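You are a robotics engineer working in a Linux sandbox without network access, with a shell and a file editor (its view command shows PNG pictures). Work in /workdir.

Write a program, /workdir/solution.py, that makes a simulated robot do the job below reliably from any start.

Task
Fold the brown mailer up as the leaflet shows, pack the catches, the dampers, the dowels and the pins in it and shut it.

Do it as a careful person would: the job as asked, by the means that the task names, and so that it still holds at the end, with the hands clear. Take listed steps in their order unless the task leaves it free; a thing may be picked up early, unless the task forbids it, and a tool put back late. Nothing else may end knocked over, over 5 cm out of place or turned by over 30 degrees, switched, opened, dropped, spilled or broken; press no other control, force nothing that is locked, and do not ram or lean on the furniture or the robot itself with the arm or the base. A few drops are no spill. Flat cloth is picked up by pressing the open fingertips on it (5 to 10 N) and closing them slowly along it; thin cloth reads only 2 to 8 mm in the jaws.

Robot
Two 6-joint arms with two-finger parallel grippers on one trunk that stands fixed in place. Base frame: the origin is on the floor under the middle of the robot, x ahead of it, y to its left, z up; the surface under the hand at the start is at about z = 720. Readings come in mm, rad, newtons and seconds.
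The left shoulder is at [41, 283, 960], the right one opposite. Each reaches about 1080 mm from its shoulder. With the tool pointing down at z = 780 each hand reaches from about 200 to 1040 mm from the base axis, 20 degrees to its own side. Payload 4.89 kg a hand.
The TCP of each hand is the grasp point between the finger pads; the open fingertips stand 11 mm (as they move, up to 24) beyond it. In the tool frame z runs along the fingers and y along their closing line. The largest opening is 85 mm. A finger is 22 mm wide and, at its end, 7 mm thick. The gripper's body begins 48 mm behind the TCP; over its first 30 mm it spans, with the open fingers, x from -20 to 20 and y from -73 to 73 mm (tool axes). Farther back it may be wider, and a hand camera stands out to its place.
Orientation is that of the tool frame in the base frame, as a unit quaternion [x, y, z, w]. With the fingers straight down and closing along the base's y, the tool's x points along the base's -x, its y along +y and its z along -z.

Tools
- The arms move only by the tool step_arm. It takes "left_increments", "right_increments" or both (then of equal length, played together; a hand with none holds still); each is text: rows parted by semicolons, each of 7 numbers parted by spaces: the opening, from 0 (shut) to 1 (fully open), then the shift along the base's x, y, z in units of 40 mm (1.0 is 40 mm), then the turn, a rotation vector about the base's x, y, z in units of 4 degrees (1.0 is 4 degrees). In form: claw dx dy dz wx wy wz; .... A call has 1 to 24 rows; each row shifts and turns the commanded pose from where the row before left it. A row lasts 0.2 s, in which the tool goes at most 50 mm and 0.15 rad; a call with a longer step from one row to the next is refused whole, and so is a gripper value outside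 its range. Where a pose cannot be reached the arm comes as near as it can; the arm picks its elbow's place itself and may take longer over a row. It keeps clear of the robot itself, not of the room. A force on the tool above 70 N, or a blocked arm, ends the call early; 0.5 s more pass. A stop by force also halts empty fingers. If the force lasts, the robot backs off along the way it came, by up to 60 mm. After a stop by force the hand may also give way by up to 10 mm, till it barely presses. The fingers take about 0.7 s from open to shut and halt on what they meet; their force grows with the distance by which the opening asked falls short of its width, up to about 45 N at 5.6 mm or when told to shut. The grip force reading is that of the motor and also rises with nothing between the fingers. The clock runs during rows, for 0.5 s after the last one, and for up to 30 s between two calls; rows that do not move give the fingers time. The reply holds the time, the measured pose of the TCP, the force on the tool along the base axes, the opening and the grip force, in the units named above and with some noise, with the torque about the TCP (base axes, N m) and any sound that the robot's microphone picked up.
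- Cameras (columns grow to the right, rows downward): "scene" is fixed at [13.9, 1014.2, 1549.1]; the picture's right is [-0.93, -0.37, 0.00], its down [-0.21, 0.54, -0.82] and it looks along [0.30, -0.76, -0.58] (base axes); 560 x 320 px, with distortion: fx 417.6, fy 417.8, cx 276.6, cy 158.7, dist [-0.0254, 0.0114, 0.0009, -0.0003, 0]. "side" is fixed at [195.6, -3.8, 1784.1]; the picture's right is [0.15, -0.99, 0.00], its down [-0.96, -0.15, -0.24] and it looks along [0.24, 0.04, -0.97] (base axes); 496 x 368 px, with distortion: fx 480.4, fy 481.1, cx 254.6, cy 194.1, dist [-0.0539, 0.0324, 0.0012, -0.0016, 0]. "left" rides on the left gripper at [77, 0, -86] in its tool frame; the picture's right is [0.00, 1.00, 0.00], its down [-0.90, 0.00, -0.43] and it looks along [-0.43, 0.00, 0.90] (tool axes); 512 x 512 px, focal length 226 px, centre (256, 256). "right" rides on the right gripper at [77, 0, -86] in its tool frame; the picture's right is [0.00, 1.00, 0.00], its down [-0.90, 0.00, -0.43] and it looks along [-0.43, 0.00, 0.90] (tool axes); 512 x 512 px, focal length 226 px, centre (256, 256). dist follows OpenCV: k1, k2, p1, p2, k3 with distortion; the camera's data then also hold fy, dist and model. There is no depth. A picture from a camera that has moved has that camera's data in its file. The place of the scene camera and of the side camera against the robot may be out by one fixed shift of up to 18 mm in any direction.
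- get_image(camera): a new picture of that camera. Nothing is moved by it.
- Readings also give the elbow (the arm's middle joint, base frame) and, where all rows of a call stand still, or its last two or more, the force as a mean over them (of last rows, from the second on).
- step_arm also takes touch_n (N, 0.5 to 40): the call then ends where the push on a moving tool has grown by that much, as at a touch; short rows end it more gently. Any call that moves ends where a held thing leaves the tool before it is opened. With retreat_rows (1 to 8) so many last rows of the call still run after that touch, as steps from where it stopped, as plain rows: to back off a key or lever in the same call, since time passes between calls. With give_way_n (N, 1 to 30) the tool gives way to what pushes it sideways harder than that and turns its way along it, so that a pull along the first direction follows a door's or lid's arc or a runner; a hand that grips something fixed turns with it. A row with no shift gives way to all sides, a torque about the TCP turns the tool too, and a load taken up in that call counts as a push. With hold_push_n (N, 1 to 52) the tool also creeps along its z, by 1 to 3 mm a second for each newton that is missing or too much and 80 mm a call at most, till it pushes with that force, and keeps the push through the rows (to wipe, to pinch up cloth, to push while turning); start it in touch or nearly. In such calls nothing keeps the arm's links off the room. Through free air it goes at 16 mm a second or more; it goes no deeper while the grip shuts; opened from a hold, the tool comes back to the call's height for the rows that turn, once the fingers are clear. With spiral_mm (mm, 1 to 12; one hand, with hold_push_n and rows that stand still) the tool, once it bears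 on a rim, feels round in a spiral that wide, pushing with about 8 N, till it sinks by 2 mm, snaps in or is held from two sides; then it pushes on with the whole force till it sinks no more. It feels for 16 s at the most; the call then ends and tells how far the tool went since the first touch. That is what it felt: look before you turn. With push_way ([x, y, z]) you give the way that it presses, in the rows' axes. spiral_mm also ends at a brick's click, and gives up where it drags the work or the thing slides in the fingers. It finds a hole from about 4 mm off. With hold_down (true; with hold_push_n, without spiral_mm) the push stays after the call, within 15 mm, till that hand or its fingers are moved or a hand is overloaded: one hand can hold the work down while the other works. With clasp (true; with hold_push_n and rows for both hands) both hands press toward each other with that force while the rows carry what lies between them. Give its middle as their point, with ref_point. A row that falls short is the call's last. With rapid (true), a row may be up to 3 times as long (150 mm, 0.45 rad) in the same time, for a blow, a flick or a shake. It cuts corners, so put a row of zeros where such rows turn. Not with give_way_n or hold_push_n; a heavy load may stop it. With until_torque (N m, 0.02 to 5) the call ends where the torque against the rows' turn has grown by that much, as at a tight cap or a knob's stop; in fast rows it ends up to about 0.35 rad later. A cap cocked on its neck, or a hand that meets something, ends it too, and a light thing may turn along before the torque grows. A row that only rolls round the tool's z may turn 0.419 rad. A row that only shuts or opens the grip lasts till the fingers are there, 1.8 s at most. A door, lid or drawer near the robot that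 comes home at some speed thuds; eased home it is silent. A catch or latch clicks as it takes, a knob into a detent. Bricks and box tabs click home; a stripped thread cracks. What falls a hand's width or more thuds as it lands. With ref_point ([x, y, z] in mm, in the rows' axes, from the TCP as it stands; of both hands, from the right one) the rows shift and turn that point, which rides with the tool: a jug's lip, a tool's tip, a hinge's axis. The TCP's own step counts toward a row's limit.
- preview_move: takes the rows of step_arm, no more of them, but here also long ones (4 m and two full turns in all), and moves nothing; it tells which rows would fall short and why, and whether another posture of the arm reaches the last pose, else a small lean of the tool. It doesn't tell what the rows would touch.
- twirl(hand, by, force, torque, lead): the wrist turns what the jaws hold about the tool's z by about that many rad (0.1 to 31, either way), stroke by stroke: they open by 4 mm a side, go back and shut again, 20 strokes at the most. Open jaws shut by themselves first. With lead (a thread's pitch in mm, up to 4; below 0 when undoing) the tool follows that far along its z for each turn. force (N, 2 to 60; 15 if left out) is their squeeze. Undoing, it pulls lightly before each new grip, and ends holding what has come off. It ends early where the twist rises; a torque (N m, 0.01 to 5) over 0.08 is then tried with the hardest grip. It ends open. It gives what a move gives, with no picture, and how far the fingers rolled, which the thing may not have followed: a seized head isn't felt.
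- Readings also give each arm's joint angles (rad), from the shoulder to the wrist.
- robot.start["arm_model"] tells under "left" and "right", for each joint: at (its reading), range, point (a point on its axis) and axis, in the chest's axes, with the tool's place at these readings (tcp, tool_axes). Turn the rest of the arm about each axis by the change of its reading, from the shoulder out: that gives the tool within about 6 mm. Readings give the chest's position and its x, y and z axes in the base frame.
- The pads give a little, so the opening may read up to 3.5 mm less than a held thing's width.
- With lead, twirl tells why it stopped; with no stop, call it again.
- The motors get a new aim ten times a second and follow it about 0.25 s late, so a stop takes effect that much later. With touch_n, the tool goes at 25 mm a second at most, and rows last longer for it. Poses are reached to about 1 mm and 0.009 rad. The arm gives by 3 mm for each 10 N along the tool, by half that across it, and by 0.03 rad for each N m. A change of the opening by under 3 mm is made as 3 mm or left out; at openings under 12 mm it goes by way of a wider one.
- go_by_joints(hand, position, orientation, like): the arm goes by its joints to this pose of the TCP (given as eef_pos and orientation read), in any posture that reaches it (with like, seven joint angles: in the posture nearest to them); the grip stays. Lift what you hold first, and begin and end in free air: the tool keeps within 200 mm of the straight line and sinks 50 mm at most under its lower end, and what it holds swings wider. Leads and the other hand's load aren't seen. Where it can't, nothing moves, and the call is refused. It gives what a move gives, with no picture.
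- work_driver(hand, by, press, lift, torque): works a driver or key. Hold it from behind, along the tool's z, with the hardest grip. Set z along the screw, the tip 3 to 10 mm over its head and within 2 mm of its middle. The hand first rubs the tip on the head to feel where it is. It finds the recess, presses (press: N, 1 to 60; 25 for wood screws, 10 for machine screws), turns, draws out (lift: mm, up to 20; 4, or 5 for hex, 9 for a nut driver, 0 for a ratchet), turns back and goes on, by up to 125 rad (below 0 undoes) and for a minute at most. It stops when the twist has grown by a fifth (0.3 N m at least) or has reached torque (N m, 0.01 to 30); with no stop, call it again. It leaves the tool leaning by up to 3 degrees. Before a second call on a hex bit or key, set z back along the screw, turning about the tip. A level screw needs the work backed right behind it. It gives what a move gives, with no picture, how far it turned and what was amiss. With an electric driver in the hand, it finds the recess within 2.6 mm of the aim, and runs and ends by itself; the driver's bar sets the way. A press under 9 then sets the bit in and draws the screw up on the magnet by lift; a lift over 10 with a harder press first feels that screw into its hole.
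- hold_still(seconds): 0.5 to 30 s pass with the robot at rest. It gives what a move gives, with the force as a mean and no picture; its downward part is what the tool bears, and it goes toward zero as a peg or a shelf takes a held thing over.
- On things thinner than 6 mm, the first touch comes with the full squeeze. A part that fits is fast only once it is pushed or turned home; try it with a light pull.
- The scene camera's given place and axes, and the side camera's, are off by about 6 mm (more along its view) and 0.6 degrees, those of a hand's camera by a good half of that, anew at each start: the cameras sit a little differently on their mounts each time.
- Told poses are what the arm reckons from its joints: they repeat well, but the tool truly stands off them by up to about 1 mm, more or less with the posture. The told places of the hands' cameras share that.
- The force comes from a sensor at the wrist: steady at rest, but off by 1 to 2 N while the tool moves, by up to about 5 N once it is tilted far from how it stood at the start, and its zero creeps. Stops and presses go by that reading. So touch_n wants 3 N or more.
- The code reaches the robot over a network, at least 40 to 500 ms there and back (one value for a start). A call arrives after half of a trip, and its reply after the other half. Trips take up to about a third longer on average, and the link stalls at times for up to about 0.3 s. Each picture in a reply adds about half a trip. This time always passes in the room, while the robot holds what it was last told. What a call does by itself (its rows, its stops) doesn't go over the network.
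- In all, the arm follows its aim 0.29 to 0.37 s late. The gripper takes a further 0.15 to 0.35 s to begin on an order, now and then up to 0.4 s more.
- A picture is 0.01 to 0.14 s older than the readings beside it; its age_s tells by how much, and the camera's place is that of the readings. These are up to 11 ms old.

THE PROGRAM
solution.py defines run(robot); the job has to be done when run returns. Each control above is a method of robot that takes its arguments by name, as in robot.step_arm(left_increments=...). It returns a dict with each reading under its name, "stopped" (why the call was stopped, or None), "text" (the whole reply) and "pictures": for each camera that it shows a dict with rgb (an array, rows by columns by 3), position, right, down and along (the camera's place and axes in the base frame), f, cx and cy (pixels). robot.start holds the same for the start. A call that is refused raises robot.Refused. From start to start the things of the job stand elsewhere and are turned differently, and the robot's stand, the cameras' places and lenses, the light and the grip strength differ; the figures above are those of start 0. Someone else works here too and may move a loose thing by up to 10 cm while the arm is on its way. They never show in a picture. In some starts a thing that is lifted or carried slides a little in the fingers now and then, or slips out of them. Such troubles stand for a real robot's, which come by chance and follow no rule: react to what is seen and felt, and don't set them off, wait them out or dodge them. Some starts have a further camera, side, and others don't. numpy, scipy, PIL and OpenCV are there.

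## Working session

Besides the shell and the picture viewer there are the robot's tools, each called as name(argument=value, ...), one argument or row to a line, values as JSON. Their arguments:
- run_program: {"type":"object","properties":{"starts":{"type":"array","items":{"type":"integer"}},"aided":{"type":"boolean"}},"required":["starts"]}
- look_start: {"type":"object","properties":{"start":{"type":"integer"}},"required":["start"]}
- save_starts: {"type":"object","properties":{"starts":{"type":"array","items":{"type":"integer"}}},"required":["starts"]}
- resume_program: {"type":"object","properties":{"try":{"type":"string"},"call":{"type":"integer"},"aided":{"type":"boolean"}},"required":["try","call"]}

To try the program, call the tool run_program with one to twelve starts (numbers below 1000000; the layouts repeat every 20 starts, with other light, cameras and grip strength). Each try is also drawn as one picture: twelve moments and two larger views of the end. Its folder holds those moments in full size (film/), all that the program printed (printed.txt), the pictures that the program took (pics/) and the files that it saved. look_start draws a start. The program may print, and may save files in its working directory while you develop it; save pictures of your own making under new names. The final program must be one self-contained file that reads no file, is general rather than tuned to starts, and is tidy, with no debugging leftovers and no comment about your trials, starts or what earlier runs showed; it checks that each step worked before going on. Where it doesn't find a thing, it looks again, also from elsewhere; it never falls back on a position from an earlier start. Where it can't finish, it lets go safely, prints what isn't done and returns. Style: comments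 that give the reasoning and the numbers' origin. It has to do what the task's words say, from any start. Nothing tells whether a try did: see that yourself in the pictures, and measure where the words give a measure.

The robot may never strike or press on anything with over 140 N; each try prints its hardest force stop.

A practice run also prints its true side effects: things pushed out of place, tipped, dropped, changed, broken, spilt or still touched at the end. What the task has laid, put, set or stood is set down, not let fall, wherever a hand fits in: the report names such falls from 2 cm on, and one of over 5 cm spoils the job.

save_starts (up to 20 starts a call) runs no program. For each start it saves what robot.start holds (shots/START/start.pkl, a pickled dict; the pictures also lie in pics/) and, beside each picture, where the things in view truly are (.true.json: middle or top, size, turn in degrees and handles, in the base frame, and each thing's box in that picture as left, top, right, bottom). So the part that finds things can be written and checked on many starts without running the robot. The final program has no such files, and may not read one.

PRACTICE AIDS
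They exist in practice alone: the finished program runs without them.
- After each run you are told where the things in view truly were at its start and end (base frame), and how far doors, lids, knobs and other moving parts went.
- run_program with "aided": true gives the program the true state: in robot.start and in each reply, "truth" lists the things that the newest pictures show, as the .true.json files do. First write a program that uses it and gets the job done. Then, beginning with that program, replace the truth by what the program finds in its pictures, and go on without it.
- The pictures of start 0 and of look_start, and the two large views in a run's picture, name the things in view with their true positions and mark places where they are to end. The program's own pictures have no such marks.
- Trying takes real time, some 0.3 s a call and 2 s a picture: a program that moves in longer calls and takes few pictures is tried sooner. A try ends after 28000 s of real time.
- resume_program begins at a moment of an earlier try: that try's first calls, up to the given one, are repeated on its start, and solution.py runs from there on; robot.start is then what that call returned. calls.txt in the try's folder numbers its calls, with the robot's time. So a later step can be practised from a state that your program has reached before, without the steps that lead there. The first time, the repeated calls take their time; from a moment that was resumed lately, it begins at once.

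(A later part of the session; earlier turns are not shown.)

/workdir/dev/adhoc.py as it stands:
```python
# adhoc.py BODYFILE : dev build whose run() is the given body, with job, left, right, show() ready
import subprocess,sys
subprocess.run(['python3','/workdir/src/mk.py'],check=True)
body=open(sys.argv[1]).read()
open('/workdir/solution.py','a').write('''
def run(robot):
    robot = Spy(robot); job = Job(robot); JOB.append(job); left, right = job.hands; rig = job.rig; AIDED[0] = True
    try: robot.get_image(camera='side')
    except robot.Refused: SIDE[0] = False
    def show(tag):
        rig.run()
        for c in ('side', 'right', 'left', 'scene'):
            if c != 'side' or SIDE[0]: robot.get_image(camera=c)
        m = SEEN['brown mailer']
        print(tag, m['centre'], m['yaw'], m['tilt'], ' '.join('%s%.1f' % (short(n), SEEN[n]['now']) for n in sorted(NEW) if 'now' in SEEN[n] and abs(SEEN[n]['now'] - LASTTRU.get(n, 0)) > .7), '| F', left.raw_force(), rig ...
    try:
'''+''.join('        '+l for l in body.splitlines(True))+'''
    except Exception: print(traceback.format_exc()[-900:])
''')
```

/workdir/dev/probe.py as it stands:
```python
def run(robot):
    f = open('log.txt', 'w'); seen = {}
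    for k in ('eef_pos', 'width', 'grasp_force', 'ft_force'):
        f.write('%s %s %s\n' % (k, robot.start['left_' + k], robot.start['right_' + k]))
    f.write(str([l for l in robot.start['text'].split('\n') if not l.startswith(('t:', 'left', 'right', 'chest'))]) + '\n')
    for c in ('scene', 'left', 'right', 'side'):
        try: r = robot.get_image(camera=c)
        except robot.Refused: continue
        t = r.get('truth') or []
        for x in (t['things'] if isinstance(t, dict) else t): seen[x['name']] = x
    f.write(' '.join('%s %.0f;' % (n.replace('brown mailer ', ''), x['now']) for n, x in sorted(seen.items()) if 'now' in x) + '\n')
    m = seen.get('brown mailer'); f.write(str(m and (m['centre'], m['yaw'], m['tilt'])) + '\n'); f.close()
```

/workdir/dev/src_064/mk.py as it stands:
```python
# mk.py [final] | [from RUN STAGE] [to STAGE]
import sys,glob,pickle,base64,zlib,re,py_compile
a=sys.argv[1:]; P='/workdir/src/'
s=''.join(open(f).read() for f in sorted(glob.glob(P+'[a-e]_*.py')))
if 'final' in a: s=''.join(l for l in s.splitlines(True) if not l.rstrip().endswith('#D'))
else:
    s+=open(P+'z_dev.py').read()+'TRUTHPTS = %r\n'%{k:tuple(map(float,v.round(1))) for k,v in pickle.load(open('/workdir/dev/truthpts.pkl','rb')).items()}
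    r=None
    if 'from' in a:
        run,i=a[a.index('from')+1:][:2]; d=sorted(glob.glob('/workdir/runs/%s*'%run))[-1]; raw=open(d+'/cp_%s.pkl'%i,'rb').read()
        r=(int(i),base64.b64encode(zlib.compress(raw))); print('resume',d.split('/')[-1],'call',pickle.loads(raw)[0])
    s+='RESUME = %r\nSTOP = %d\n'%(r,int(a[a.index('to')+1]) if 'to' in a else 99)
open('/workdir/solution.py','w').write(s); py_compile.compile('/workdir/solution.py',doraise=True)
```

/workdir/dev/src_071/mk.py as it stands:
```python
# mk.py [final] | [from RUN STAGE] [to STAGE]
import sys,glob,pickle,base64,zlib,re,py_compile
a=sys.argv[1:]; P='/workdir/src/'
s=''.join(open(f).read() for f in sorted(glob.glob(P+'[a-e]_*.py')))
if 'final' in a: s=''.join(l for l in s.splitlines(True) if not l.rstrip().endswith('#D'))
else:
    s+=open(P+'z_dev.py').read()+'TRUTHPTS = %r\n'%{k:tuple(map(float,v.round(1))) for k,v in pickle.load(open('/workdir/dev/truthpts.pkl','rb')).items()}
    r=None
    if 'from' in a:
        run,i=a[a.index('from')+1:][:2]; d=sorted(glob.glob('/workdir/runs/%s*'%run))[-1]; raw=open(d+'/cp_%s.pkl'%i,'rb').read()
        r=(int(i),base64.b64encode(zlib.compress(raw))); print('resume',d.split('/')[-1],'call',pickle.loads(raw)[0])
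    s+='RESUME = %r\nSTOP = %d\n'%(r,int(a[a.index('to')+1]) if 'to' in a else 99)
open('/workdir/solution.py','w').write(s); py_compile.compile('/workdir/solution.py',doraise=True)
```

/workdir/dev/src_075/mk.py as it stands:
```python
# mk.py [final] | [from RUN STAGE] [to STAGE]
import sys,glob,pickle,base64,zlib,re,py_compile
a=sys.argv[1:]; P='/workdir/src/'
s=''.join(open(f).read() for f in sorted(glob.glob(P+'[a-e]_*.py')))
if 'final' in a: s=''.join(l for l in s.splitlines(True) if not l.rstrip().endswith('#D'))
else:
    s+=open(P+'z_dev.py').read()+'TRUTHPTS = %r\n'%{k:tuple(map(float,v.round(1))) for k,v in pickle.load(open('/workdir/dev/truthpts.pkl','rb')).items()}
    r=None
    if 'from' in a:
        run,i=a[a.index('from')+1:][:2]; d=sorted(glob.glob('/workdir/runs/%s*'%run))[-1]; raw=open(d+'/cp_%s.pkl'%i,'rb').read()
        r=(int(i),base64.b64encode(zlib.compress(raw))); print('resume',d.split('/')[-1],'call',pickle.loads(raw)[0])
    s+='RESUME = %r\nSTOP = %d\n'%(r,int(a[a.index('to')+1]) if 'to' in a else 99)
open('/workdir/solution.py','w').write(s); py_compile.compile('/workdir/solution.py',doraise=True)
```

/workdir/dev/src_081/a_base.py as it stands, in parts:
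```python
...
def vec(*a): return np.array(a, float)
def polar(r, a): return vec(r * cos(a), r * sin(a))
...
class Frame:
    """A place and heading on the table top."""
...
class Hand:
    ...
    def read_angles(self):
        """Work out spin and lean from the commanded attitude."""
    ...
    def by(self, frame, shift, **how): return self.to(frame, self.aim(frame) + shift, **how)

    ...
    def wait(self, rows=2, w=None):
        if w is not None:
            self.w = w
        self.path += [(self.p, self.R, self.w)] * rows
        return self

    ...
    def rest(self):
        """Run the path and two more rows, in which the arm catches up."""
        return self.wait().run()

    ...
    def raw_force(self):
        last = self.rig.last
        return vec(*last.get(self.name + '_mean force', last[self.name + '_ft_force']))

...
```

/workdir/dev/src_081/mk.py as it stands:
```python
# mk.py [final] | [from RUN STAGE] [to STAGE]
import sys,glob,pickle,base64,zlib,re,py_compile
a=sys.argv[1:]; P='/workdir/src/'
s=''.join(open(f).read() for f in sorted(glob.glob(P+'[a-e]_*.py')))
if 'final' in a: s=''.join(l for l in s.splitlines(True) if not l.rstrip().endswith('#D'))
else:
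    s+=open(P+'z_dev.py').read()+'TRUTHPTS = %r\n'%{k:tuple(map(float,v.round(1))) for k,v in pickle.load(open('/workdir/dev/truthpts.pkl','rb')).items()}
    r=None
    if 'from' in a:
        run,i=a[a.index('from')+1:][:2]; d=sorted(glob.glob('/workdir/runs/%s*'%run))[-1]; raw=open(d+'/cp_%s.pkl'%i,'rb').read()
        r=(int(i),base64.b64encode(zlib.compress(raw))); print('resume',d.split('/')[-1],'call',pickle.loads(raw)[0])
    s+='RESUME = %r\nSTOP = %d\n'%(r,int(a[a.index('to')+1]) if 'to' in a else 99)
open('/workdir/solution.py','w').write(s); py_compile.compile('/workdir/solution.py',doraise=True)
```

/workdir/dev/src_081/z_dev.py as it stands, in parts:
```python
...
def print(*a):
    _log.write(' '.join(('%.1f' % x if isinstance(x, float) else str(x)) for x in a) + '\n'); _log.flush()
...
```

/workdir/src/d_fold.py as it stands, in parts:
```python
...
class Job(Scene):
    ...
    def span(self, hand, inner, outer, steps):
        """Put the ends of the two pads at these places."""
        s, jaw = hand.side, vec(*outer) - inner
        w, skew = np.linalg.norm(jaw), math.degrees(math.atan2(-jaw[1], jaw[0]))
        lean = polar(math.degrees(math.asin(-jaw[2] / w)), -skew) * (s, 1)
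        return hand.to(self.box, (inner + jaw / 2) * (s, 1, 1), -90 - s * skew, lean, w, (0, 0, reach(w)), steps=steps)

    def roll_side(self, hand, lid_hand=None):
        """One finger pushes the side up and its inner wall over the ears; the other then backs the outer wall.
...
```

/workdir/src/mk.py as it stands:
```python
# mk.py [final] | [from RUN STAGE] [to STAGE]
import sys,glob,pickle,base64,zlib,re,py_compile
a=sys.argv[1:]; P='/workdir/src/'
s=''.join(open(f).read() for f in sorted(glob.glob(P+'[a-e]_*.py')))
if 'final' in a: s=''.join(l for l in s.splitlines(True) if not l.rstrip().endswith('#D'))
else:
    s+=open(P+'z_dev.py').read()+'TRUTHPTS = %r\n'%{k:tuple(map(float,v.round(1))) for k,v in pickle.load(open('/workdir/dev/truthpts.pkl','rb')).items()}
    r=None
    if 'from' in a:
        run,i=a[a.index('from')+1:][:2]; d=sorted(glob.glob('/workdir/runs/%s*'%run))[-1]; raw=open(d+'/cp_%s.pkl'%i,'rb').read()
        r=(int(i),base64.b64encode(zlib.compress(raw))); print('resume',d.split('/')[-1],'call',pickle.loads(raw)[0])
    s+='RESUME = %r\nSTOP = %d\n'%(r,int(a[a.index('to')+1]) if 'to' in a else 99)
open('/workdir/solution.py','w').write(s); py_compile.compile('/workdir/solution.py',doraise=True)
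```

resume_program(
  try="084_start150",
  call=158,
  aided=true,
)

```text
start 150: the program ran to its end; ended at 471 s after 30 calls; force stops 0; side effects: wr box front is still touched; wr box right inner is still touched; picture: runs/096_start150/film.png
truly, at the start (base frame, mm): brown mailer middle [555.0, 110.0, 721.0], turned -120.0 degrees; catches middle [816.0, 227.0, 729.0], turned 131.0 degrees; brown mailer inside top [558.0, 108.0, 723.0], turned -120.0 degrees; dampers middle [476.0, 379.0, 729.0], turned 97.0 degrees; dowels middle [687.0, -183.0, 729.0], turned 16.0 degrees; pins middle [575.0, -169.0, 729.0], turned 33.0 degrees; brown mailer left inner wall middle [649.0, 272.0, 721.0], turned to 0.0 degrees (shut 90.0, open 0.0); brown mailer left wall top middle [633.0, 246.0, 721.0], turned to 0.0 degrees (shut 90.0, open 0.0); brown mailer left front ear middle [545.0, 253.0, 721.0], turned to -0.0 degrees (shut 90.0, open 0.0); brown mailer left outer wall middle [618.0, 219.0, 721.0], turned to -0.0 degrees (shut 90.0, open 0.0); brown mailer left back ear middle [683.0, 172.0, 721.0], turned to 0.0 degrees (shut 90.0, open 0.0); brown mailer right back ear middle [564.0, -33.0, 721.0], turned to 0.0 degrees (shut 90.0, open 0.0); brown mailer right inner wall middle [461.0, -52.0, 721.0], turned to 0.0 degrees (shut 90.0, open 0.0); brown mailer right lid wing middle [641.0, -64.0, 721.0], turned to 0.0 degrees (shut 90.0, open 0.0); brown mailer right wall top middle [476.0, -26.0, 721.0], turned to 0.0 degrees (shut 90.0, open 0.0); brown mailer front wall middle [484.0, 151.0, 721.0], turned to 0.0 degrees (shut 90.0, open 0.0)
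truly, at the end (base frame, mm): brown mailer middle [494.0, -4.0, 722.0], turned -91.0 degrees; catches middle [816.0, 227.0, 729.0], turned 131.0 degrees; brown mailer inside top [498.0, -4.0, 723.0], turned -91.0 degrees; dampers middle [477.0, 412.0, 729.0], turned 90.0 degrees; dowels middle [716.0, -229.0, 729.0], turned 90.0 degrees; pins middle [596.0, -329.0, 729.0], turned 90.0 degrees; brown mailer right front ear middle [463.0, -99.0, 748.0], turned to 89.5 degrees (shut 90.0, open 0.0); brown mailer right outer wall middle [493.0, -103.0, 749.0], turned to 89.4 degrees (shut 90.0, open 0.0); brown mailer right inner wall middle [493.0, -92.0, 753.0], turned to 106.3 degrees (shut 90.0, open 0.0); brown mailer front wall middle [440.0, -4.0, 749.0], turned to 89.9 degrees (shut 90.0, open 0.0); brown mailer right wall top middle [493.0, -100.0, 778.0], turned to 64.9 degrees (shut 90.0, open 0.0); brown mailer left front ear middle [464.0, 92.0, 748.0], turned to 88.0 degrees (shut 90.0, open 0.0); brown mailer left outer wall middle [495.0, 116.0, 739.0], turned to 38.8 degrees (shut 90.0, open 0.0); brown mailer left back ear middle [529.0, 92.0, 751.0], turned to 86.2 degrees (shut 90.0, open 0.0); brown mailer left wall top middle [495.0, 140.0, 759.0], turned to 4.4 degrees (shut 90.0, open 0.0); brown mailer back wall middle [552.0, -5.0, 749.0], turned to 81.4 degrees (shut 90.0, open 0.0)
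truly, parts that move: brown mailer left inner wall turns from 90 (shut) to 0 (open) degrees: 0 at the start, 0 to 0 on the way, 0 at the end; brown mailer left wall top turns from 90 (shut) to 0 (open) degrees: 0 at the start, 0 to 4.5 on the way, 4.4 at the end; brown mailer left front ear turns from 90 (shut) to 0 (open) degrees: -0 at the start, -0 to 88 on the way, 88 at the end; brown mailer left outer wall turns from 90 (shut) to 0 (open) degrees: -0 at the start, -0 to 38.8 on the way, 38.8 at the end; brown mailer left back ear turns from 90 (shut) to 0 (open) degrees: 0 at the start, 0 to 86.4 on the way, 86.2 at the end; brown mailer right back ear turns from 90 (shut) to 0 (open) degrees: 0 at the start, 0 to 0 on the way, 0 at the end; brown mailer right inner wall turns from 90 (shut) to 0 (open) degrees: 0 at the start, 0 to 113.4 on the way, 106.3 at the end; brown mailer right lid wing turns from 90 (shut) to 0 (open) degrees: 0 at the start, 0 to 0 on the way, 0 at the end
```

```bash
cd /workdir; cat $(ls -d runs/* | tail -1)/log.txt
```

```text
start [496.0, -4.0, 722.0] -90.0 1 BW91.0 FW87.5 LBE86.4 LFE88.0 LOW38.8 LWT4.5 RFE89.7 RIW113.3 ROW90.1 RWT66.7 | F [ 1.3 -0.9  2. ] [-2.7  1.4  0.7] 2.9 9.6
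5.4
down [496.0, -4.0, 722.0] -90.0 0 FW88.3 RIW112.3 RWT67.7 | F [ 2.6 -1.7 -0.1] [-3.8  1.4  3.7] 2.9 9.6
3.9
down [496.0, -4.0, 722.0] -90.0 0 RWT68.4 | F [ 3.2 -1.6 -0.1] [-5.5  0.2 11.4] 2.9 9.6
3.2
down [496.0, -3.0, 722.0] -90.0 0  | F [ 3.5 -1.5 -0.2] [-7.1 -1.  19.4] 2.9 9.6
3.1
14 [494.0, -4.0, 722.0] -90.0 0 BW81.8 FW89.9 RIW110.0 RWT66.8 | F [-0.1 -1.   0.6] [-1.1  1.1 -0. ] 2.9 13.6
24 [494.0, -4.0, 722.0] -91.0 0 RIW106.3 RWT64.9 | F [-0.3 -1.   0.2] [-0.8  1.1 -0.1] 2.9 24.1
```

resume_program(
  try="084_start150",
  call=150,
  aided=true,
)

```text
start 150: the program ran to its end; ended at 436 s after 30 calls; force stops 0; side effects: wr box right front ear is still touched; wr box lid is still touched; wr box flap is still touched; wr box right inner is still touched; wr box front is still touched; picture: runs/097_start150/film.png
truly, at the start (base frame, mm): brown mailer middle [555.0, 110.0, 721.0], turned -120.0 degrees; catches middle [816.0, 227.0, 729.0], turned 131.0 degrees; brown mailer inside top [558.0, 108.0, 723.0], turned -120.0 degrees; dampers middle [476.0, 379.0, 729.0], turned 97.0 degrees; dowels middle [687.0, -183.0, 729.0], turned 16.0 degrees; pins middle [575.0, -169.0, 729.0], turned 33.0 degrees; brown mailer left inner wall middle [649.0, 272.0, 721.0], turned to 0.0 degrees (shut 90.0, open 0.0); brown mailer left wall top middle [633.0, 246.0, 721.0], turned to 0.0 degrees (shut 90.0, open 0.0); brown mailer left front ear middle [545.0, 253.0, 721.0], turned to -0.0 degrees (shut 90.0, open 0.0); brown mailer left outer wall middle [618.0, 219.0, 721.0], turned to -0.0 degrees (shut 90.0, open 0.0); brown mailer left back ear middle [683.0, 172.0, 721.0], turned to 0.0 degrees (shut 90.0, open 0.0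); brown mailer right back ear middle [564.0, -33.0, 721.0], turned to 0.0 degrees (shut 90.0, open 0.0); brown mailer right inner wall middle [461.0, -52.0, 721.0], turned to 0.0 degrees (shut 90.0, open 0.0); brown mailer right lid wing middle [641.0, -64.0, 721.0], turned to 0.0 degrees (shut 90.0, open 0.0); brown mailer right wall top middle [476.0, -26.0, 721.0], turned to 0.0 degrees (shut 90.0, open 0.0); brown mailer front wall middle [484.0, 151.0, 721.0], turned to 0.0 degrees (shut 90.0, open 0.0)
truly, at the end (base frame, mm): brown mailer middle [505.0, -6.0, 722.0], turned -89.0 degrees; catches middle [816.0, 227.0, 729.0], turned 131.0 degrees; brown mailer inside top [509.0, -6.0, 723.0], turned -89.0 degrees; dampers middle [477.0, 412.0, 729.0], turned 90.0 degrees; dowels middle [716.0, -229.0, 729.0], turned 90.0 degrees; pins middle [596.0, -329.0, 729.0], turned 90.0 degrees; brown mailer tuck flap middle [550.0, -5.0, 905.0], turned to -4.0 degrees (shut 90.0, open 0.0); brown mailer right front ear middle [469.0, -102.0, 753.0], turned to 88.2 degrees (shut 90.0, open 0.0); brown mailer right inner wall middle [506.0, -78.0, 792.0], turned to 8.8 degrees (shut 90.0, open 0.0); brown mailer right wall top middle [507.0, -105.0, 779.0], turned to 60.1 degrees (shut 90.0, open 0.0); brown mailer right outer wall middle [507.0, -106.0, 749.0], turned to 85.9 degrees (shut 90.0, open 0.0); brown mailer lid middle [554.0, -5.0, 829.0], turned to 2.8 degrees (shut 90.0, open 0.0); brown mailer left lid wing middle [552.0, 102.0, 830.0], turned to 0.1 degrees (shut 90.0, open 0.0); brown mailer front wall middle [445.0, -7.0, 748.0], turned to 75.7 degrees (shut 90.0, open 0.0); brown mailer right back ear middle [537.0, -101.0, 748.0], turned to 89.3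 degrees (shut 90.0, open 0.0); brown mailer right lid wing middle [556.0, -112.0, 830.0], turned to -1.7 degrees (shut 90.0, open 0.0)
truly, parts that move: brown mailer left inner wall turns from 90 (shut) to 0 (open) degrees: 0 at the start, 0 to 9.2 on the way, 6.9 at the end; brown mailer left wall top turns from 90 (shut) to 0 (open) degrees: 0 at the start, 0 to 8.9 on the way, 4.5 at the end; brown mailer left front ear turns from 90 (shut) to 0 (open) degrees: -0 at the start, -0.3 to 167.6 on the way, 88.1 at the end; brown mailer left outer wall turns from 90 (shut) to 0 (open) degrees: -0 at the start, -0.2 to 71.1 on the way, 39.7 at the end; brown mailer left back ear turns from 90 (shut) to 0 (open) degrees: 0 at the start, 0 to 163.8 on the way, 86.1 at the end; brown mailer right back ear turns from 90 (shut) to 0 (open) degrees: 0 at the start, -0.1 to 163.8 on the way, 89.3 at the end; brown mailer right inner wall turns from 90 (shut) to 0 (open) degrees: 0 at the start, 0 to 17.5 on the way, 8.8 at the end; brown mailer right lid wing turns from 90 (shut) to 0 (open) degrees: 0 at the start, -2 to 0.1 on the way, -1.7 at the end
```

```bash
cd /workdir; grep -h " deeper " runs/0[67]*/log.txt runs/095*/log.txt | grep "^#" | cut -c1-120 | tail -32
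```

```text
#199 deeper  [0.2 2.6 0.2] FW87 RBE90 RFE90 RIW28 ROW90 RWT99
#168 deeper  [-0.9  4.6  0.8] FW84 RBE89 RFE89 RIW34 ROW88 RWT92
#133 deeper  [ 0.  -1.1  0.8] FW87 RBE90 RFE90 RIW22 ROW90 RWT99
#182 deeper  [0.1 1.  0.6] FW87 RBE90 RFE90 RIW24 ROW90 RWT99
#166 deeper  [-0.4  0.6  0.8] FW86 RBE90 RFE90 RIW23 ROW90 RWT99
#154 deeper  [0.  0.9 0.4] FW87 RBE90 RFE90 RIW27 ROW90 RWT99
#142 deeper  [-0.4  1.8  0.4] FW87 RBE90 RFE90 RIW24 ROW90 RWT100
#167 deeper  [-0.5  1.5 -0. ] FW86 RBE90 RFE90 RIW24 ROW90 RWT99
#168 deeper  [-0.2 -0.4  0.9] FW86 RBE90 RFE90 RIW22 ROW90 RWT99
#183 deeper  [0.5 2.  0.1] FW86 RBE90 RFE90 RIW24 ROW90 RWT99
#156 deeper  [-0.3  4.   0.3] FW83 RBE90 RFE90 RIW41 ROW90 RWT87
#161 deeper  [-0.1  0.   0.7] FW86 RBE90 RFE90 RIW23 ROW90 RWT99
#155 deeper  [0.  0.9 0.6] FW86 RBE90 RFE90 RIW28 ROW90 RWT98
#155 deeper  [-0.4  1.1  0.3] FW86 RBE90 RFE90 RIW26 ROW90 RWT99
#149 deeper  [0.1 1.  0.4] FW86 RBE90 RFE90 RIW25 ROW90 RWT99
#154 deeper  [0.1 0.3 0.4] FW87 RBE90 RFE90 RIW23 ROW90 RWT99
#122 deeper  [-0.1  0.1  0.5] FW86 RBE90 RFE90 RIW27 ROW90 RWT98
#147 deeper  [0.6 0.4 0.7] FW86 RBE90 RFE90 RIW25 ROW90 RWT99
#174 deeper  [-1.1  3.8  0.3] FW83 RBE90 RFE90 RIW44 ROW90 RWT85
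#135 deeper  [ 0.  -0.1 -0.3] FW87 RBE90 RFE90 RIW24 ROW90 RWT99
#143 deeper  [-1.   0.4  0.2] FW87 RBE90 RFE90 RIW23 ROW90 RWT99
#150 deeper  [0.5 5.1 0.4] FW84 RBE90 RFE90 RIW40 ROW90 RWT87
#152 deeper  [0.1 0.7 0.3] FW87 RBE90 RFE90 RIW27 ROW90 RWT99
#150 deeper  [1.5 0.2 0.5] FW87 RBE90 RFE90 RIW20 ROW90 RWT99
#114 deeper  [-1.7  1.2  0. ] RBE90 RFE90 RIW28 ROW90 RWT100
#164 deeper  [-0.1  1.   0.9] FW86 RBE89 RFE89 RIW28 ROW89 RWT98
#162 deeper  [0.7 1.1 0.7] FW86 RBE90 RFE90 RIW28 ROW90 RWT98
#160 deeper  [-0.7  2.9  0.4] FW87 RBE90 RFE90 RIW29 ROW90 RWT99
#139 deeper  [-0.1  2.3  0.2] FW87 RBE90 RFE90 RIW27 ROW90 RWT99
#145 deeper  [0.8 1.  0.7] FW86 RBE90 RFE90 RIW22 ROW90 RWT99
#168 deeper  [0.6 0.7 0.5] FW86 RBE90 RFE90 RIW23 ROW90 RWT100
#115 deeper  [-1.3  2.2  0.1] FW86 RBE90 RFE90 RIW28 ROW90 RWT99
```

```bash
cd /workdir; head -2 runs/097_start150/log.txt; for f in $(grep -l " deeper .*RWT\(8\|92\)" runs/0[67]*/log.txt); do echo $f; grep -B4 -A4 "^#.* deeper .*RWT\(8\|92\)" $f | cut -c1-150; done; echo; for f in runs/071_start6[345]/log.txt; do grep -B4 -A3 "^#.* deeper " $f | cut -c1-150; done
```

```text
start [496.0, -5.0, 722.0] -90.0 0 FW83.8 L2.2 RBE90.0 RFE90.2 RIW15.8 ROW90.5 RWT27.9 TF-0.9 | F [0.7 0.8 0.6] [-2.3 -0.8  4.2] 2.9 63.5
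61.9
runs/060_start39/log.txt
  l lid [0.1 1.4 3.6] F [-2. -0.  7.] 3.2
#158 look [477.4  -2.8 -89.6] ag 0.93 [-0.2  0.4  0.4] Fr64 Ba89 | BW88
NOTE #162 ['r4 (right hand): the held thing left the tool]
NOTE #165 ['r8 (right hand): the held thing left the tool]
#168 deeper  [-0.9  4.6  0.8] FW84 RBE89 RFE89 RIW34 ROW88 RWT92
  r  [ 0.  -0.1  0.8] F [-2. -1.  2.] 61.6
  r clamp [-0.6 -0.2  0.6] F [-1. -1.  3.] 9.2
#173 clamp  [-1.4  3.6  0.3] FW82 RIW110 ROW90 RWT71
  l front wall [-0.2  1.3  1.1] F [0. 1. 2.] 2.8
runs/062_start26/log.txt
sag 57.3
  l lid [0.6 1.2 5.3] F [-0. -1.  8.] 2.8
#147 look [480.   -2.6 -90.4] ag 0.97 [-0.4  0.  -0.4] Fr66 Ba88 | BW88
NOTE #151 ['r4 (right hand): the held thing left the tool]
#156 deeper  [-0.3  4.   0.3] FW83 RBE90 RFE90 RIW41 ROW90 RWT87
  r  [-0.3  0.3  1.7] F [ 1. -2.  5.] 61.6
  r clamp [-0.7 -0.3  0.4] F [-0. -1.  3.] 9.2
#161 clamp  [-1.   5.1  0.2] RIW109 RWT71
  l front wall [0.2 1.  0.7] F [ 2.  1. -2.] 3.2
runs/064_start45/log.txt
sag 57.7
  l lid [0.4 1.1 3.6] F [-0.  0.  7.] 2.9
#165 look [541.3  -6.4 -90.4] ag 0.97 [ 0.4 -0.7 -0.4] Fr67 Ba89 | BW89 LIW3 LWT6
NOTE #169 ['r4 (right hand): the held thing left the tool]
#174 deeper  [-1.1  3.8  0.3] FW83 RBE90 RFE90 RIW44 ROW90 RWT85
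  r  [-0.1 -0.   1.6] F [ 1. -3.  5.] 61.6
  r clamp [-0.6  0.1  0.4] F [ 0. -1.  3.] 9.2
#179 clamp  [-1.1  4.8  0.3] RIW109 RWT71
  l front wall [0.2 1.  0.3] F [-0.  1.  2.] 3.1
runs/064_start50/log.txt
sag 57.4
  l lid [0.2 1.5 4. ] F [-2. -0.  6.] 3.2
#141 look [497.   -4.8 -90.4] ag 0.97 [-1.2  1.  -0.4] Fr66 Ba89 | BW88
NOTE #145 ['r4 (right hand): the held thing left the tool]
#150 deeper  [0.5 5.1 0.4] FW84 RBE90 RFE90 RIW40 ROW90 RWT87
  r  [0.  0.4 1.4] F [ 2. -3.  4.] 61.6
  r clamp [-0.8  0.3 -0.1] F [ 3. -1.  2.] 9.7
#155 clamp  [-1.   5.  -0.2] RIW109 RWT71
  l front wall [0.4 1.4 1.5] F [-1.  2.  1.] 3.2

sag 58.1
  l lid [0.  1.  3.7] F [-1. -1.  8.] 2.8
#155 look [476.   -1.9 -90.4] ag 0.96 [-0.1  1.  -0.4] Fr66 Ba89 | BW88 LIW5 LWT5
NOTE #161 ['r8 (right hand): the held thing left the tool]
#164 deeper  [-0.1  1.   0.9] FW86 RBE89 RFE89 RIW28 ROW89 RWT98
  r  [-0.3 -0.8  0.4] F [-0. -1.  2.] 61.2
  r clamp [-0.4  0.4 -0.6] F [ 1. -1.  2.] 9.2
#169 clamp  [-1.   3.9  0.5] FW82 L1 RIW109 RWT71
== 7 locking the right side at call 145
sag 57.6
  l lid [0.4 1.7 4.5] F [-1. -1.  9.] 2.9
#154 look [493.9  -4.7 -90.1] ag 0.98 [-0.3 -0.1 -0.1] Fr67 Ba89 | BW88 LIW3 LWT4
#162 deeper  [0.7 1.1 0.7] FW86 RBE90 RFE90 RIW28 ROW90 RWT98
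  r  [ 0.3 -0.3  2. ] F [ 1. -0.  5.] 61.2
  r clamp [-0.4 -0.5  1.1] F [1. 0. 3.] 9.1
#167 clamp  [0.2 3.1 0.1] FW82 RIW110 RWT70
sag 57.8
  l lid [0.  1.9 4.3] F [-1. -0.  9.] 2.7
#151 look [541.2  -4.4 -90.6] ag 0.98 [1.4 0.3 0.4] Fr67 Ba89 | BW88 LIW6 LWT5
NOTE #157 ['r8 (right hand): the held thing left the tool]
#160 deeper  [-0.7  2.9  0.4] FW87 RBE90 RFE90 RIW29 ROW90 RWT99
  r  [ 0.1  0.4 -0.2] F [-1. -2.  3.] 61.6
  r clamp [-0.2  0.2 -0. ] F [-0. -1.  3.] 9.4
#165 clamp  [-1.   3.7  0.1] FW82 L1 RIW109 RWT71
```

```bash
cd /workdir; cp dev/probe.py solution.py
```

```text
(no output)
```

resume_program(
  try="084_start150",
  call=148,
  aided=true,
)

```text
start 150: the program ran to its end; ended at 412 s after 4 calls; force stops 0; side effects: wr box front is still touched; wr box lid is still touched; wr box flap is still touched; wr box right inner is still touched; picture: runs/098_start150/film.png
truly, at the start (base frame, mm): brown mailer middle [555.0, 110.0, 721.0], turned -120.0 degrees; catches middle [816.0, 227.0, 729.0], turned 131.0 degrees; brown mailer inside top [558.0, 108.0, 723.0], turned -120.0 degrees; dampers middle [476.0, 379.0, 729.0], turned 97.0 degrees; dowels middle [687.0, -183.0, 729.0], turned 16.0 degrees; pins middle [575.0, -169.0, 729.0], turned 33.0 degrees; brown mailer left inner wall middle [649.0, 272.0, 721.0], turned to 0.0 degrees (shut 90.0, open 0.0); brown mailer left wall top middle [633.0, 246.0, 721.0], turned to 0.0 degrees (shut 90.0, open 0.0); brown mailer left front ear middle [545.0, 253.0, 721.0], turned to -0.0 degrees (shut 90.0, open 0.0); brown mailer left outer wall middle [618.0, 219.0, 721.0], turned to -0.0 degrees (shut 90.0, open 0.0); brown mailer left back ear middle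 [683.0, 172.0, 721.0], turned to 0.0 degrees (shut 90.0, open 0.0); brown mailer right back ear middle [564.0, -33.0, 721.0], turned to 0.0 degrees (shut 90.0, open 0.0); brown mailer right inner wall middle [461.0, -52.0, 721.0], turned to 0.0 degrees (shut 90.0, open 0.0); brown mailer right lid wing middle [641.0, -64.0, 721.0], turned to 0.0 degrees (shut 90.0, open 0.0); brown mailer right wall top middle [476.0, -26.0, 721.0], turned to 0.0 degrees (shut 90.0, open 0.0); brown mailer front wall middle [484.0, 151.0, 721.0], turned to 0.0 degrees (shut 90.0, open 0.0)
truly, at the end (base frame, mm): brown mailer middle [493.0, -5.0, 722.0], turned -91.0 degrees; catches middle [816.0, 227.0, 729.0], turned 131.0 degrees; brown mailer inside top [497.0, -5.0, 723.0], turned -91.0 degrees; dampers middle [477.0, 412.0, 729.0], turned 90.0 degrees; dowels middle [716.0, -229.0, 729.0], turned 90.0 degrees; pins middle [596.0, -329.0, 729.0], turned 90.0 degrees; brown mailer right inner wall middle [493.0, -81.0, 802.0], turned to 17.3 degrees (shut 90.0, open 0.0); brown mailer right front ear middle [457.0, -99.0, 752.0], turned to 90.2 degrees (shut 90.0, open 0.0); brown mailer tuck flap middle [548.0, -6.0, 905.0], turned to -0.3 degrees (shut 90.0, open 0.0); brown mailer right wall top middle [492.0, -101.0, 780.0], turned to 26.7 degrees (shut 90.0, open 0.0); brown mailer right outer wall middle [492.0, -103.0, 749.0], turned to 90.5 degrees (shut 90.0, open 0.0); brown mailer lid middle [549.0, -6.0, 829.0], turned to 2.1 degrees (shut 90.0, open 0.0); brown mailer left lid wing middle [550.0, 101.0, 830.0], turned to 0.1 degrees (shut 90.0, open 0.0); brown mailer right back ear middle [524.0, -100.0, 748.0], turned to 90.1 degrees (shut 90.0, open 0.0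); brown mailer front wall middle [434.0, -4.0, 748.0], turned to 78.9 degrees (shut 90.0, open 0.0); brown mailer right lid wing middle [547.0, -113.0, 830.0], turned to 0.1 degrees (shut 90.0, open 0.0)
truly, parts that move: brown mailer left inner wall turns from 90 (shut) to 0 (open) degrees: 0 at the start, 0 to 9.2 on the way, 6.9 at the end; brown mailer left wall top turns from 90 (shut) to 0 (open) degrees: 0 at the start, 0 to 8.9 on the way, 4.5 at the end; brown mailer left front ear turns from 90 (shut) to 0 (open) degrees: -0 at the start, -0.3 to 167.6 on the way, 88.1 at the end; brown mailer left outer wall turns from 90 (shut) to 0 (open) degrees: -0 at the start, -0.2 to 71.1 on the way, 39.7 at the end; brown mailer left back ear turns from 90 (shut) to 0 (open) degrees: 0 at the start, 0 to 163.8 on the way, 86.1 at the end; brown mailer right back ear turns from 90 (shut) to 0 (open) degrees: 0 at the start, -0.1 to 163.8 on the way, 90.1 at the end; brown mailer right inner wall turns from 90 (shut) to 0 (open) degrees: 0 at the start, 0 to 17.5 on the way, 17.3 at the end; brown mailer right lid wing turns from 90 (shut) to 0 (open) degrees: 0 at the start, 0 to 0.1 on the way, 0.1 at the end
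```

```bash
cd /workdir; cat $(ls -d runs/* | tail -1)/log.txt
```

```text
eef_pos [548.4, 45.0, 895.5] [443.3, -93.4, 800.8]
width 2.9 64.7
grasp_force 29.9 0.6
ft_force [0.6, 0.8, 8.7] [-3.7, -0.2, 3.9]
[]
front wall 79; left lid wing 0; lid 2; right back ear 90; right front ear 90; right inner wall 17; right lid wing 0; right outer wall 90; right wall top 27; tuck flap -0;
([493.0, -5.0, 721.0], -91.0, 0)
```

```bash
cd /workdir
for f in runs/06[2-9]*/log.txt runs/07*/log.txt; do awk '/^== /{s=$2} /^NOTE.*left the tool/{print s, $4}' $f; done | sort -n | uniq -c | tr '\n' ';'; ls runs/06[2-9]*/cp_8.pkl runs/07*/cp_8.pkl | wc -l
cat > /tmp/b.py <<'E'
right.w = 0; left.w = 0
job.state = dict(x=492.7, y=-3.65, yaw=-90.3); job.state['outer', 1] = 40; job.holder = left
right.angles[0] = 180; right.read_angles()
show('start')
left.wait(4).run(hold_push_n=10, hold_down=True); print(rig.last['text'].split('\n')[0][:200], rig.last['stopped']); show('held')
import sys
old = rig.run
def spy(**k):
    n = len(right.path); old(**k)
    if n: print('   rows', n, 'left F', left.raw_force())
rig.run = spy
job.roll_side(right, left); show('clamp')
E
python3 dev/adhoc.py /tmp/b.py
```

```text
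      1 1 (left;      1 1 (right;      1 5 (left;      1 6 (right;      9 7 (right;     10 8 (left;      2 10 (left;      4 11 (right;      1 12 (right;      1 13 (left;      7 14 (left;23
```

resume_program(
  try="084_start150",
  call=145,
  aided=true,
)

```text
start 150: the program ran to its end; ended at 440 s after 27 calls; force stops 0; side effects: wr box lid is still touched; wr box flap is still touched; wr box right side is still touched; wr box right inner is still touched; picture: runs/099_start150/film.png
truly, at the start (base frame, mm): brown mailer middle [555.0, 110.0, 721.0], turned -120.0 degrees; catches middle [816.0, 227.0, 729.0], turned 131.0 degrees; brown mailer inside top [558.0, 108.0, 723.0], turned -120.0 degrees; dampers middle [476.0, 379.0, 729.0], turned 97.0 degrees; dowels middle [687.0, -183.0, 729.0], turned 16.0 degrees; pins middle [575.0, -169.0, 729.0], turned 33.0 degrees; brown mailer left inner wall middle [649.0, 272.0, 721.0], turned to 0.0 degrees (shut 90.0, open 0.0); brown mailer left wall top middle [633.0, 246.0, 721.0], turned to 0.0 degrees (shut 90.0, open 0.0); brown mailer left front ear middle [545.0, 253.0, 721.0], turned to -0.0 degrees (shut 90.0, open 0.0); brown mailer left outer wall middle [618.0, 219.0, 721.0], turned to -0.0 degrees (shut 90.0, open 0.0); brown mailer left back ear middle [683.0, 172.0, 721.0], turned to 0.0 degrees (shut 90.0, open 0.0); brown mailer right back ear middle [564.0, -33.0, 721.0], turned to 0.0 degrees (shut 90.0, open 0.0); brown mailer right inner wall middle [461.0, -52.0, 721.0], turned to 0.0 degrees (shut 90.0, open 0.0); brown mailer right lid wing middle [641.0, -64.0, 721.0], turned to 0.0 degrees (shut 90.0, open 0.0); brown mailer right wall top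 middle [476.0, -26.0, 721.0], turned to 0.0 degrees (shut 90.0, open 0.0); brown mailer front wall middle [484.0, 151.0, 721.0], turned to 0.0 degrees (shut 90.0, open 0.0)
truly, at the end (base frame, mm): brown mailer middle [498.0, -4.0, 721.0], turned -91.0 degrees; catches middle [816.0, 227.0, 729.0], turned 131.0 degrees; brown mailer inside top [502.0, -4.0, 723.0], turned -91.0 degrees; dowels middle [716.0, -229.0, 729.0], turned 90.0 degrees; pins middle [596.0, -329.0, 729.0], turned 90.0 degrees; brown mailer right front ear middle [463.0, -99.0, 751.0], turned to 89.6 degrees (shut 90.0, open 0.0); brown mailer right inner wall middle [497.0, -96.0, 752.0], turned to 109.2 degrees (shut 90.0, open 0.0); brown mailer right outer wall middle [497.0, -103.0, 749.0], turned to 90.1 degrees (shut 90.0, open 0.0); brown mailer right wall top middle [497.0, -99.0, 778.0], turned to 70.9 degrees (shut 90.0, open 0.0); brown mailer tuck flap middle [548.0, -5.0, 905.0], turned to -1.8 degrees (shut 90.0, open 0.0); brown mailer lid middle [550.0, -5.0, 829.0], turned to 1.2 degrees (shut 90.0, open 0.0); brown mailer left lid wing middle [551.0, 102.0, 830.0], turned to 0.1 degrees (shut 90.0, open 0.0); brown mailer front wall middle [441.0, -4.0, 748.0], turned to 82.2 degrees (shut 90.0, open 0.0); brown mailer right lid wing middle [548.0, -112.0, 830.0], turned to 0.1 degrees (shut 90.0, open 0.0); brown mailer back wall middle [552.0, -5.0, 749.0], turned to 90.9 degrees (shut 90.0, open 0.0); brown mailer left back ear middle [530.0, 92.0, 747.0], turned to 86.2 degrees (shut 90.0, open 0.0)
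truly, parts that move: brown mailer left inner wall turns from 90 (shut) to 0 (open) degrees: 0 at the start, 0 to 9.2 on the way, 6.9 at the end; brown mailer left wall top turns from 90 (shut) to 0 (open) degrees: 0 at the start, 0 to 8.9 on the way, 4.5 at the end; brown mailer left front ear turns from 90 (shut) to 0 (open) degrees: -0 at the start, -0.3 to 167.6 on the way, 88.1 at the end; brown mailer left outer wall turns from 90 (shut) to 0 (open) degrees: -0 at the start, -0.2 to 71.1 on the way, 39.7 at the end; brown mailer left back ear turns from 90 (shut) to 0 (open) degrees: 0 at the start, 0 to 163.8 on the way, 86.2 at the end; brown mailer right back ear turns from 90 (shut) to 0 (open) degrees: 0 at the start, -0.1 to 163.8 on the way, 89.6 at the end; brown mailer right inner wall turns from 90 (shut) to 0 (open) degrees: 0 at the start, 0 to 109.3 on the way, 109.2 at the end; brown mailer right lid wing turns from 90 (shut) to 0 (open) degrees: 0 at the start, 0 to 0.1 on the way, 0.1 at the end
```

```bash
cd /workdir; cat $(ls -d runs/* | tail -1)/log.txt
```

```text
start [494.0, -5.0, 721.0] -91.0 0 BW88.6 LBE86.1 LFE88.1 LIW6.9 LWT4.5 L1.9 RIW6.1 | F [0.3 0.  9.8] [0.  0.8 1.4] 2.9 0.0
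t: 399.7 None
held [494.0, -5.0, 721.0] -91.0 0  | F [0.6 0.1 9.6] [-0.5  0.8  1.2] 2.9 0.0
   rows 7 left F [0.6 0.2 9.8]
   rows 52 left F [ 0.6  0.8 10.9]
   rows 10 left F [ 0.8  0.8 10.8]
   rows 8 left F [ 0.6  0.6 10.8]
#18 deeper  [ -7.6 -59.8  10.6] FW86 RBE90 RFE90 RIW21 ROW90 RWT99
  r  [ 0.1 -1.1  2.4] F [ 1. -2.  5.] 61.2
   rows 51 left F [ 1.   3.5 10.2]
  r clamp [ 0.3 -0.9  1.5] F [ 3. -2.  2.] 9.3
#23 clamp  [ -4.8 -58.4  11.5] FW82 RIW109 RWT71
clamp [498.0, -4.0, 721.0] -91.0 0 BW90.9 | F [ 1.   3.5 10.2] [-2.  -3.1  2.4] 3.2 9.3
```

```bash
cd /workdir; for f in runs/06[2-9]*/log.txt runs/07*/log.txt; do awk '/^== /{s=$2} s==14{a=b;b=c;c=$0; if (p) {print "   next:", substr($0,1,60); p=0}} s==14 && /^NOTE.*left the tool/{print substr(b,1,50), "->", substr($0,1,20); p=1}' $f; done
cat > /tmp/b.py <<'E'
right.w = right.width; left.w = 0
left.wait(2).run(hold_push_n=10, hold_down=True)
box = Frame(492.7, -3.65, -90.3); job.state = dict(box.state, back=90)
right.angles[0] = 220; right.read_angles()
class H(Hand): pass
s = 1; x, z = (95, 56.6) + polar(30, 135) + polar(12, 45); inner = vec(x, -27, z)
def go(*a):
    job.span(right, *a).rest(); print('left F', left.raw_force(), right.width)
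go(inner + (0, 19, 0), (91, -56, 46), 2)
go(vec(70, 0, 66), (92.4, -57, 44), 8)
go(vec(64, -4, 42), (92.6, -57.5, 40), 6); show('deeper')
right.by(box, (0, -6, 0), speed=10).by(box, (0, 0, 50), speed=30).rest(); print('left F', left.raw_force())
show('end')
E
python3 dev/adhoc.py /tmp/b.py
```

```text
  l  [-1.1 -1.1  1.2] F [ 1. -3.  2.] 35.9 -> NOTE #283 ['r6 (left
   next:   l shut [0.1 0.2 0.2] F [0. 1. 3.] 34.8
  r press [-0.4  1.5  4.7] F [-2. -1. 16.] 0.0 -> NOTE #243 ['r21 (lef
   next: #246 bent  [-0.7  1.8  0.2] BW91 L37 TF112
  r press [-1.1  1.7  5.8] F [-1. -1. 18.] 0.0 -> NOTE #296 ['r21 (lef
   next: #299 bent  [-0.9  0.8  0.4] BW91 L37 TF112
  l  [-0.3 -1.5  0.9] F [ 0. -3.  4.] 36.0 -> NOTE #303 ['r5 (left
   next:   l shut [-0.4  0.5  0.5] F [-1.  1.  2.] 34.8
  l  [-0.5  0.2  0.1] F [-1. -1.  3.] 35.5 -> NOTE #311 ['r6 (left
   next:   l shut [-0.   0.3  1. ] F [0. 1. 2.] 33.5
#305 rest  [0.1 0.2 0.3] RLW84 -> NOTE #309 ['r22 (lef
   next: #312 bent  [ 0.1 -0.7  0.6] L36 RLW86 TF115
TIGHT #275 left 276.9 -> NOTE #279 ['r22 (lef
   next: #282 bent  [ 0.1 -0.7  0.6] BW91 FW90 L37 RBE90 RFE90 RIW93 
```

resume_program(
  try="084_start150",
  call=148,
  aided=true,
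)

```text
start 150: the program ran to its end; ended at 428 s after 15 calls; force stops 0; side effects: wr box lid is still touched; wr box flap is still touched; picture: runs/100_start150/film.png
truly, at the start (base frame, mm): brown mailer middle [555.0, 110.0, 721.0], turned -120.0 degrees; catches middle [816.0, 227.0, 729.0], turned 131.0 degrees; brown mailer inside top [558.0, 108.0, 723.0], turned -120.0 degrees; dampers middle [476.0, 379.0, 729.0], turned 97.0 degrees; dowels middle [687.0, -183.0, 729.0], turned 16.0 degrees; pins middle [575.0, -169.0, 729.0], turned 33.0 degrees; brown mailer left inner wall middle [649.0, 272.0, 721.0], turned to 0.0 degrees (shut 90.0, open 0.0); brown mailer left wall top middle [633.0, 246.0, 721.0], turned to 0.0 degrees (shut 90.0, open 0.0); brown mailer left front ear middle [545.0, 253.0, 721.0], turned to -0.0 degrees (shut 90.0, open 0.0); brown mailer left outer wall middle [618.0, 219.0, 721.0], turned to -0.0 degrees (shut 90.0, open 0.0); brown mailer left back ear middle [683.0, 172.0, 721.0], turned to 0.0 degrees (shut 90.0, open 0.0); brown mailer right back ear middle [564.0, -33.0, 721.0], turned to 0.0 degrees (shut 90.0, open 0.0); brown mailer right inner wall middle [461.0, -52.0, 721.0], turned to 0.0 degrees (shut 90.0, open 0.0); brown mailer right lid wing middle [641.0, -64.0, 721.0], turned to 0.0 degrees (shut 90.0, open 0.0); brown mailer right wall top middle [476.0, -26.0, 721.0], turned to 0.0 degrees (shut 90.0, open 0.0); brown mailer front wall middle [484.0, 151.0, 721.0], turned to 0.0 degrees (shut 90.0, open 0.0)
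truly, at the end (base frame, mm): brown mailer middle [495.0, -5.0, 721.0], turned -90.0 degrees; catches middle [816.0, 227.0, 729.0], turned 131.0 degrees; brown mailer inside top [499.0, -5.0, 723.0], turned -90.0 degrees; dowels middle [716.0, -229.0, 729.0], turned 90.0 degrees; pins middle [596.0, -329.0, 729.0], turned 90.0 degrees; brown mailer tuck flap middle [548.0, -6.0, 905.0], turned to -0.9 degrees (shut 90.0, open 0.0); brown mailer right inner wall middle [495.0, -123.0, 795.0], turned to 10.2 degrees (shut 90.0, open 0.0); brown mailer right front ear middle [452.0, -102.0, 755.0], turned to 86.4 degrees (shut 90.0, open 0.0); brown mailer lid middle [549.0, -6.0, 829.0], turned to 1.8 degrees (shut 90.0, open 0.0); brown mailer left lid wing middle [550.0, 101.0, 830.0], turned to 0.1 degrees (shut 90.0, open 0.0); brown mailer right wall top middle [494.0, -137.0, 768.0], turned to 55.7 degrees (shut 90.0, open 0.0); brown mailer right lid wing middle [548.0, -113.0, 830.0], turned to 0.1 degrees (shut 90.0, open 0.0); brown mailer right outer wall middle [495.0, -121.0, 743.0], turned to 51.7 degrees (shut 90.0, open 0.0); brown mailer right back ear middle [525.0, -102.0, 748.0], turned to 85.9 degrees (shut 90.0, open 0.0); brown mailer front wall middle [431.0, -5.0, 747.0], turned to 67.2 degrees (shut 90.0, open 0.0); brown mailer back wall middle [550.0, -6.0, 749.0], turned to 89.2 degrees (shut 90.0, open 0.0)
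truly, parts that move: brown mailer left inner wall turns from 90 (shut) to 0 (open) degrees: 0 at the start, 0 to 0 on the way, 0 at the end; brown mailer left wall top turns from 90 (shut) to 0 (open) degrees: 0 at the start, 0 to 0 on the way, 0 at the end; brown mailer left front ear turns from 90 (shut) to 0 (open) degrees: -0 at the start, -0 to -0 on the way, -0 at the end; brown mailer left outer wall turns from 90 (shut) to 0 (open) degrees: -0 at the start, -0 to -0 on the way, -0 at the end; brown mailer left back ear turns from 90 (shut) to 0 (open) degrees: 0 at the start, 0 to 86.1 on the way, 86.1 at the end; brown mailer right back ear turns from 90 (shut) to 0 (open) degrees: 0 at the start, 0 to 90.1 on the way, 85.9 at the end; brown mailer right inner wall turns from 90 (shut) to 0 (open) degrees: 0 at the start, 0 to 24.3 on the way, 10.2 at the end; brown mailer right lid wing turns from 90 (shut) to 0 (open) degrees: 0 at the start, 0 to 0.1 on the way, 0.1 at the end
```

```bash
cd /workdir; cat $(ls -d runs/* | tail -1)/log.txt
```

```text
left F [ 0.8  2.3 10. ] 63.5
left F [0.7 3.1 9.9] 63.5
left F [0.8 3.  9.6] 61.5
deeper [496.0, -5.0, 721.0] -90.0 0 BW89.4 FW86.0 LBE86.1 L2.0 RBE90.0 RFE90.0 RIW24.3 ROW90.4 RWT98.9 TF-1.0 | F [0.8 3.  9.6] [-1.3 -1.   4.8] 3.2 61.5
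NOTE #10 ['r4 (right hand): the held thing left the tool]
left F [0.5 0.1 9.8]
end [495.0, -5.0, 721.0] -90.0 0 FW67.2 RBE85.9 RFE86.4 RIW10.2 ROW51.7 RWT55.7 | F [0.5 0.1 9.8] [-0.5  0.5  0.4] 2.9 60.9
```

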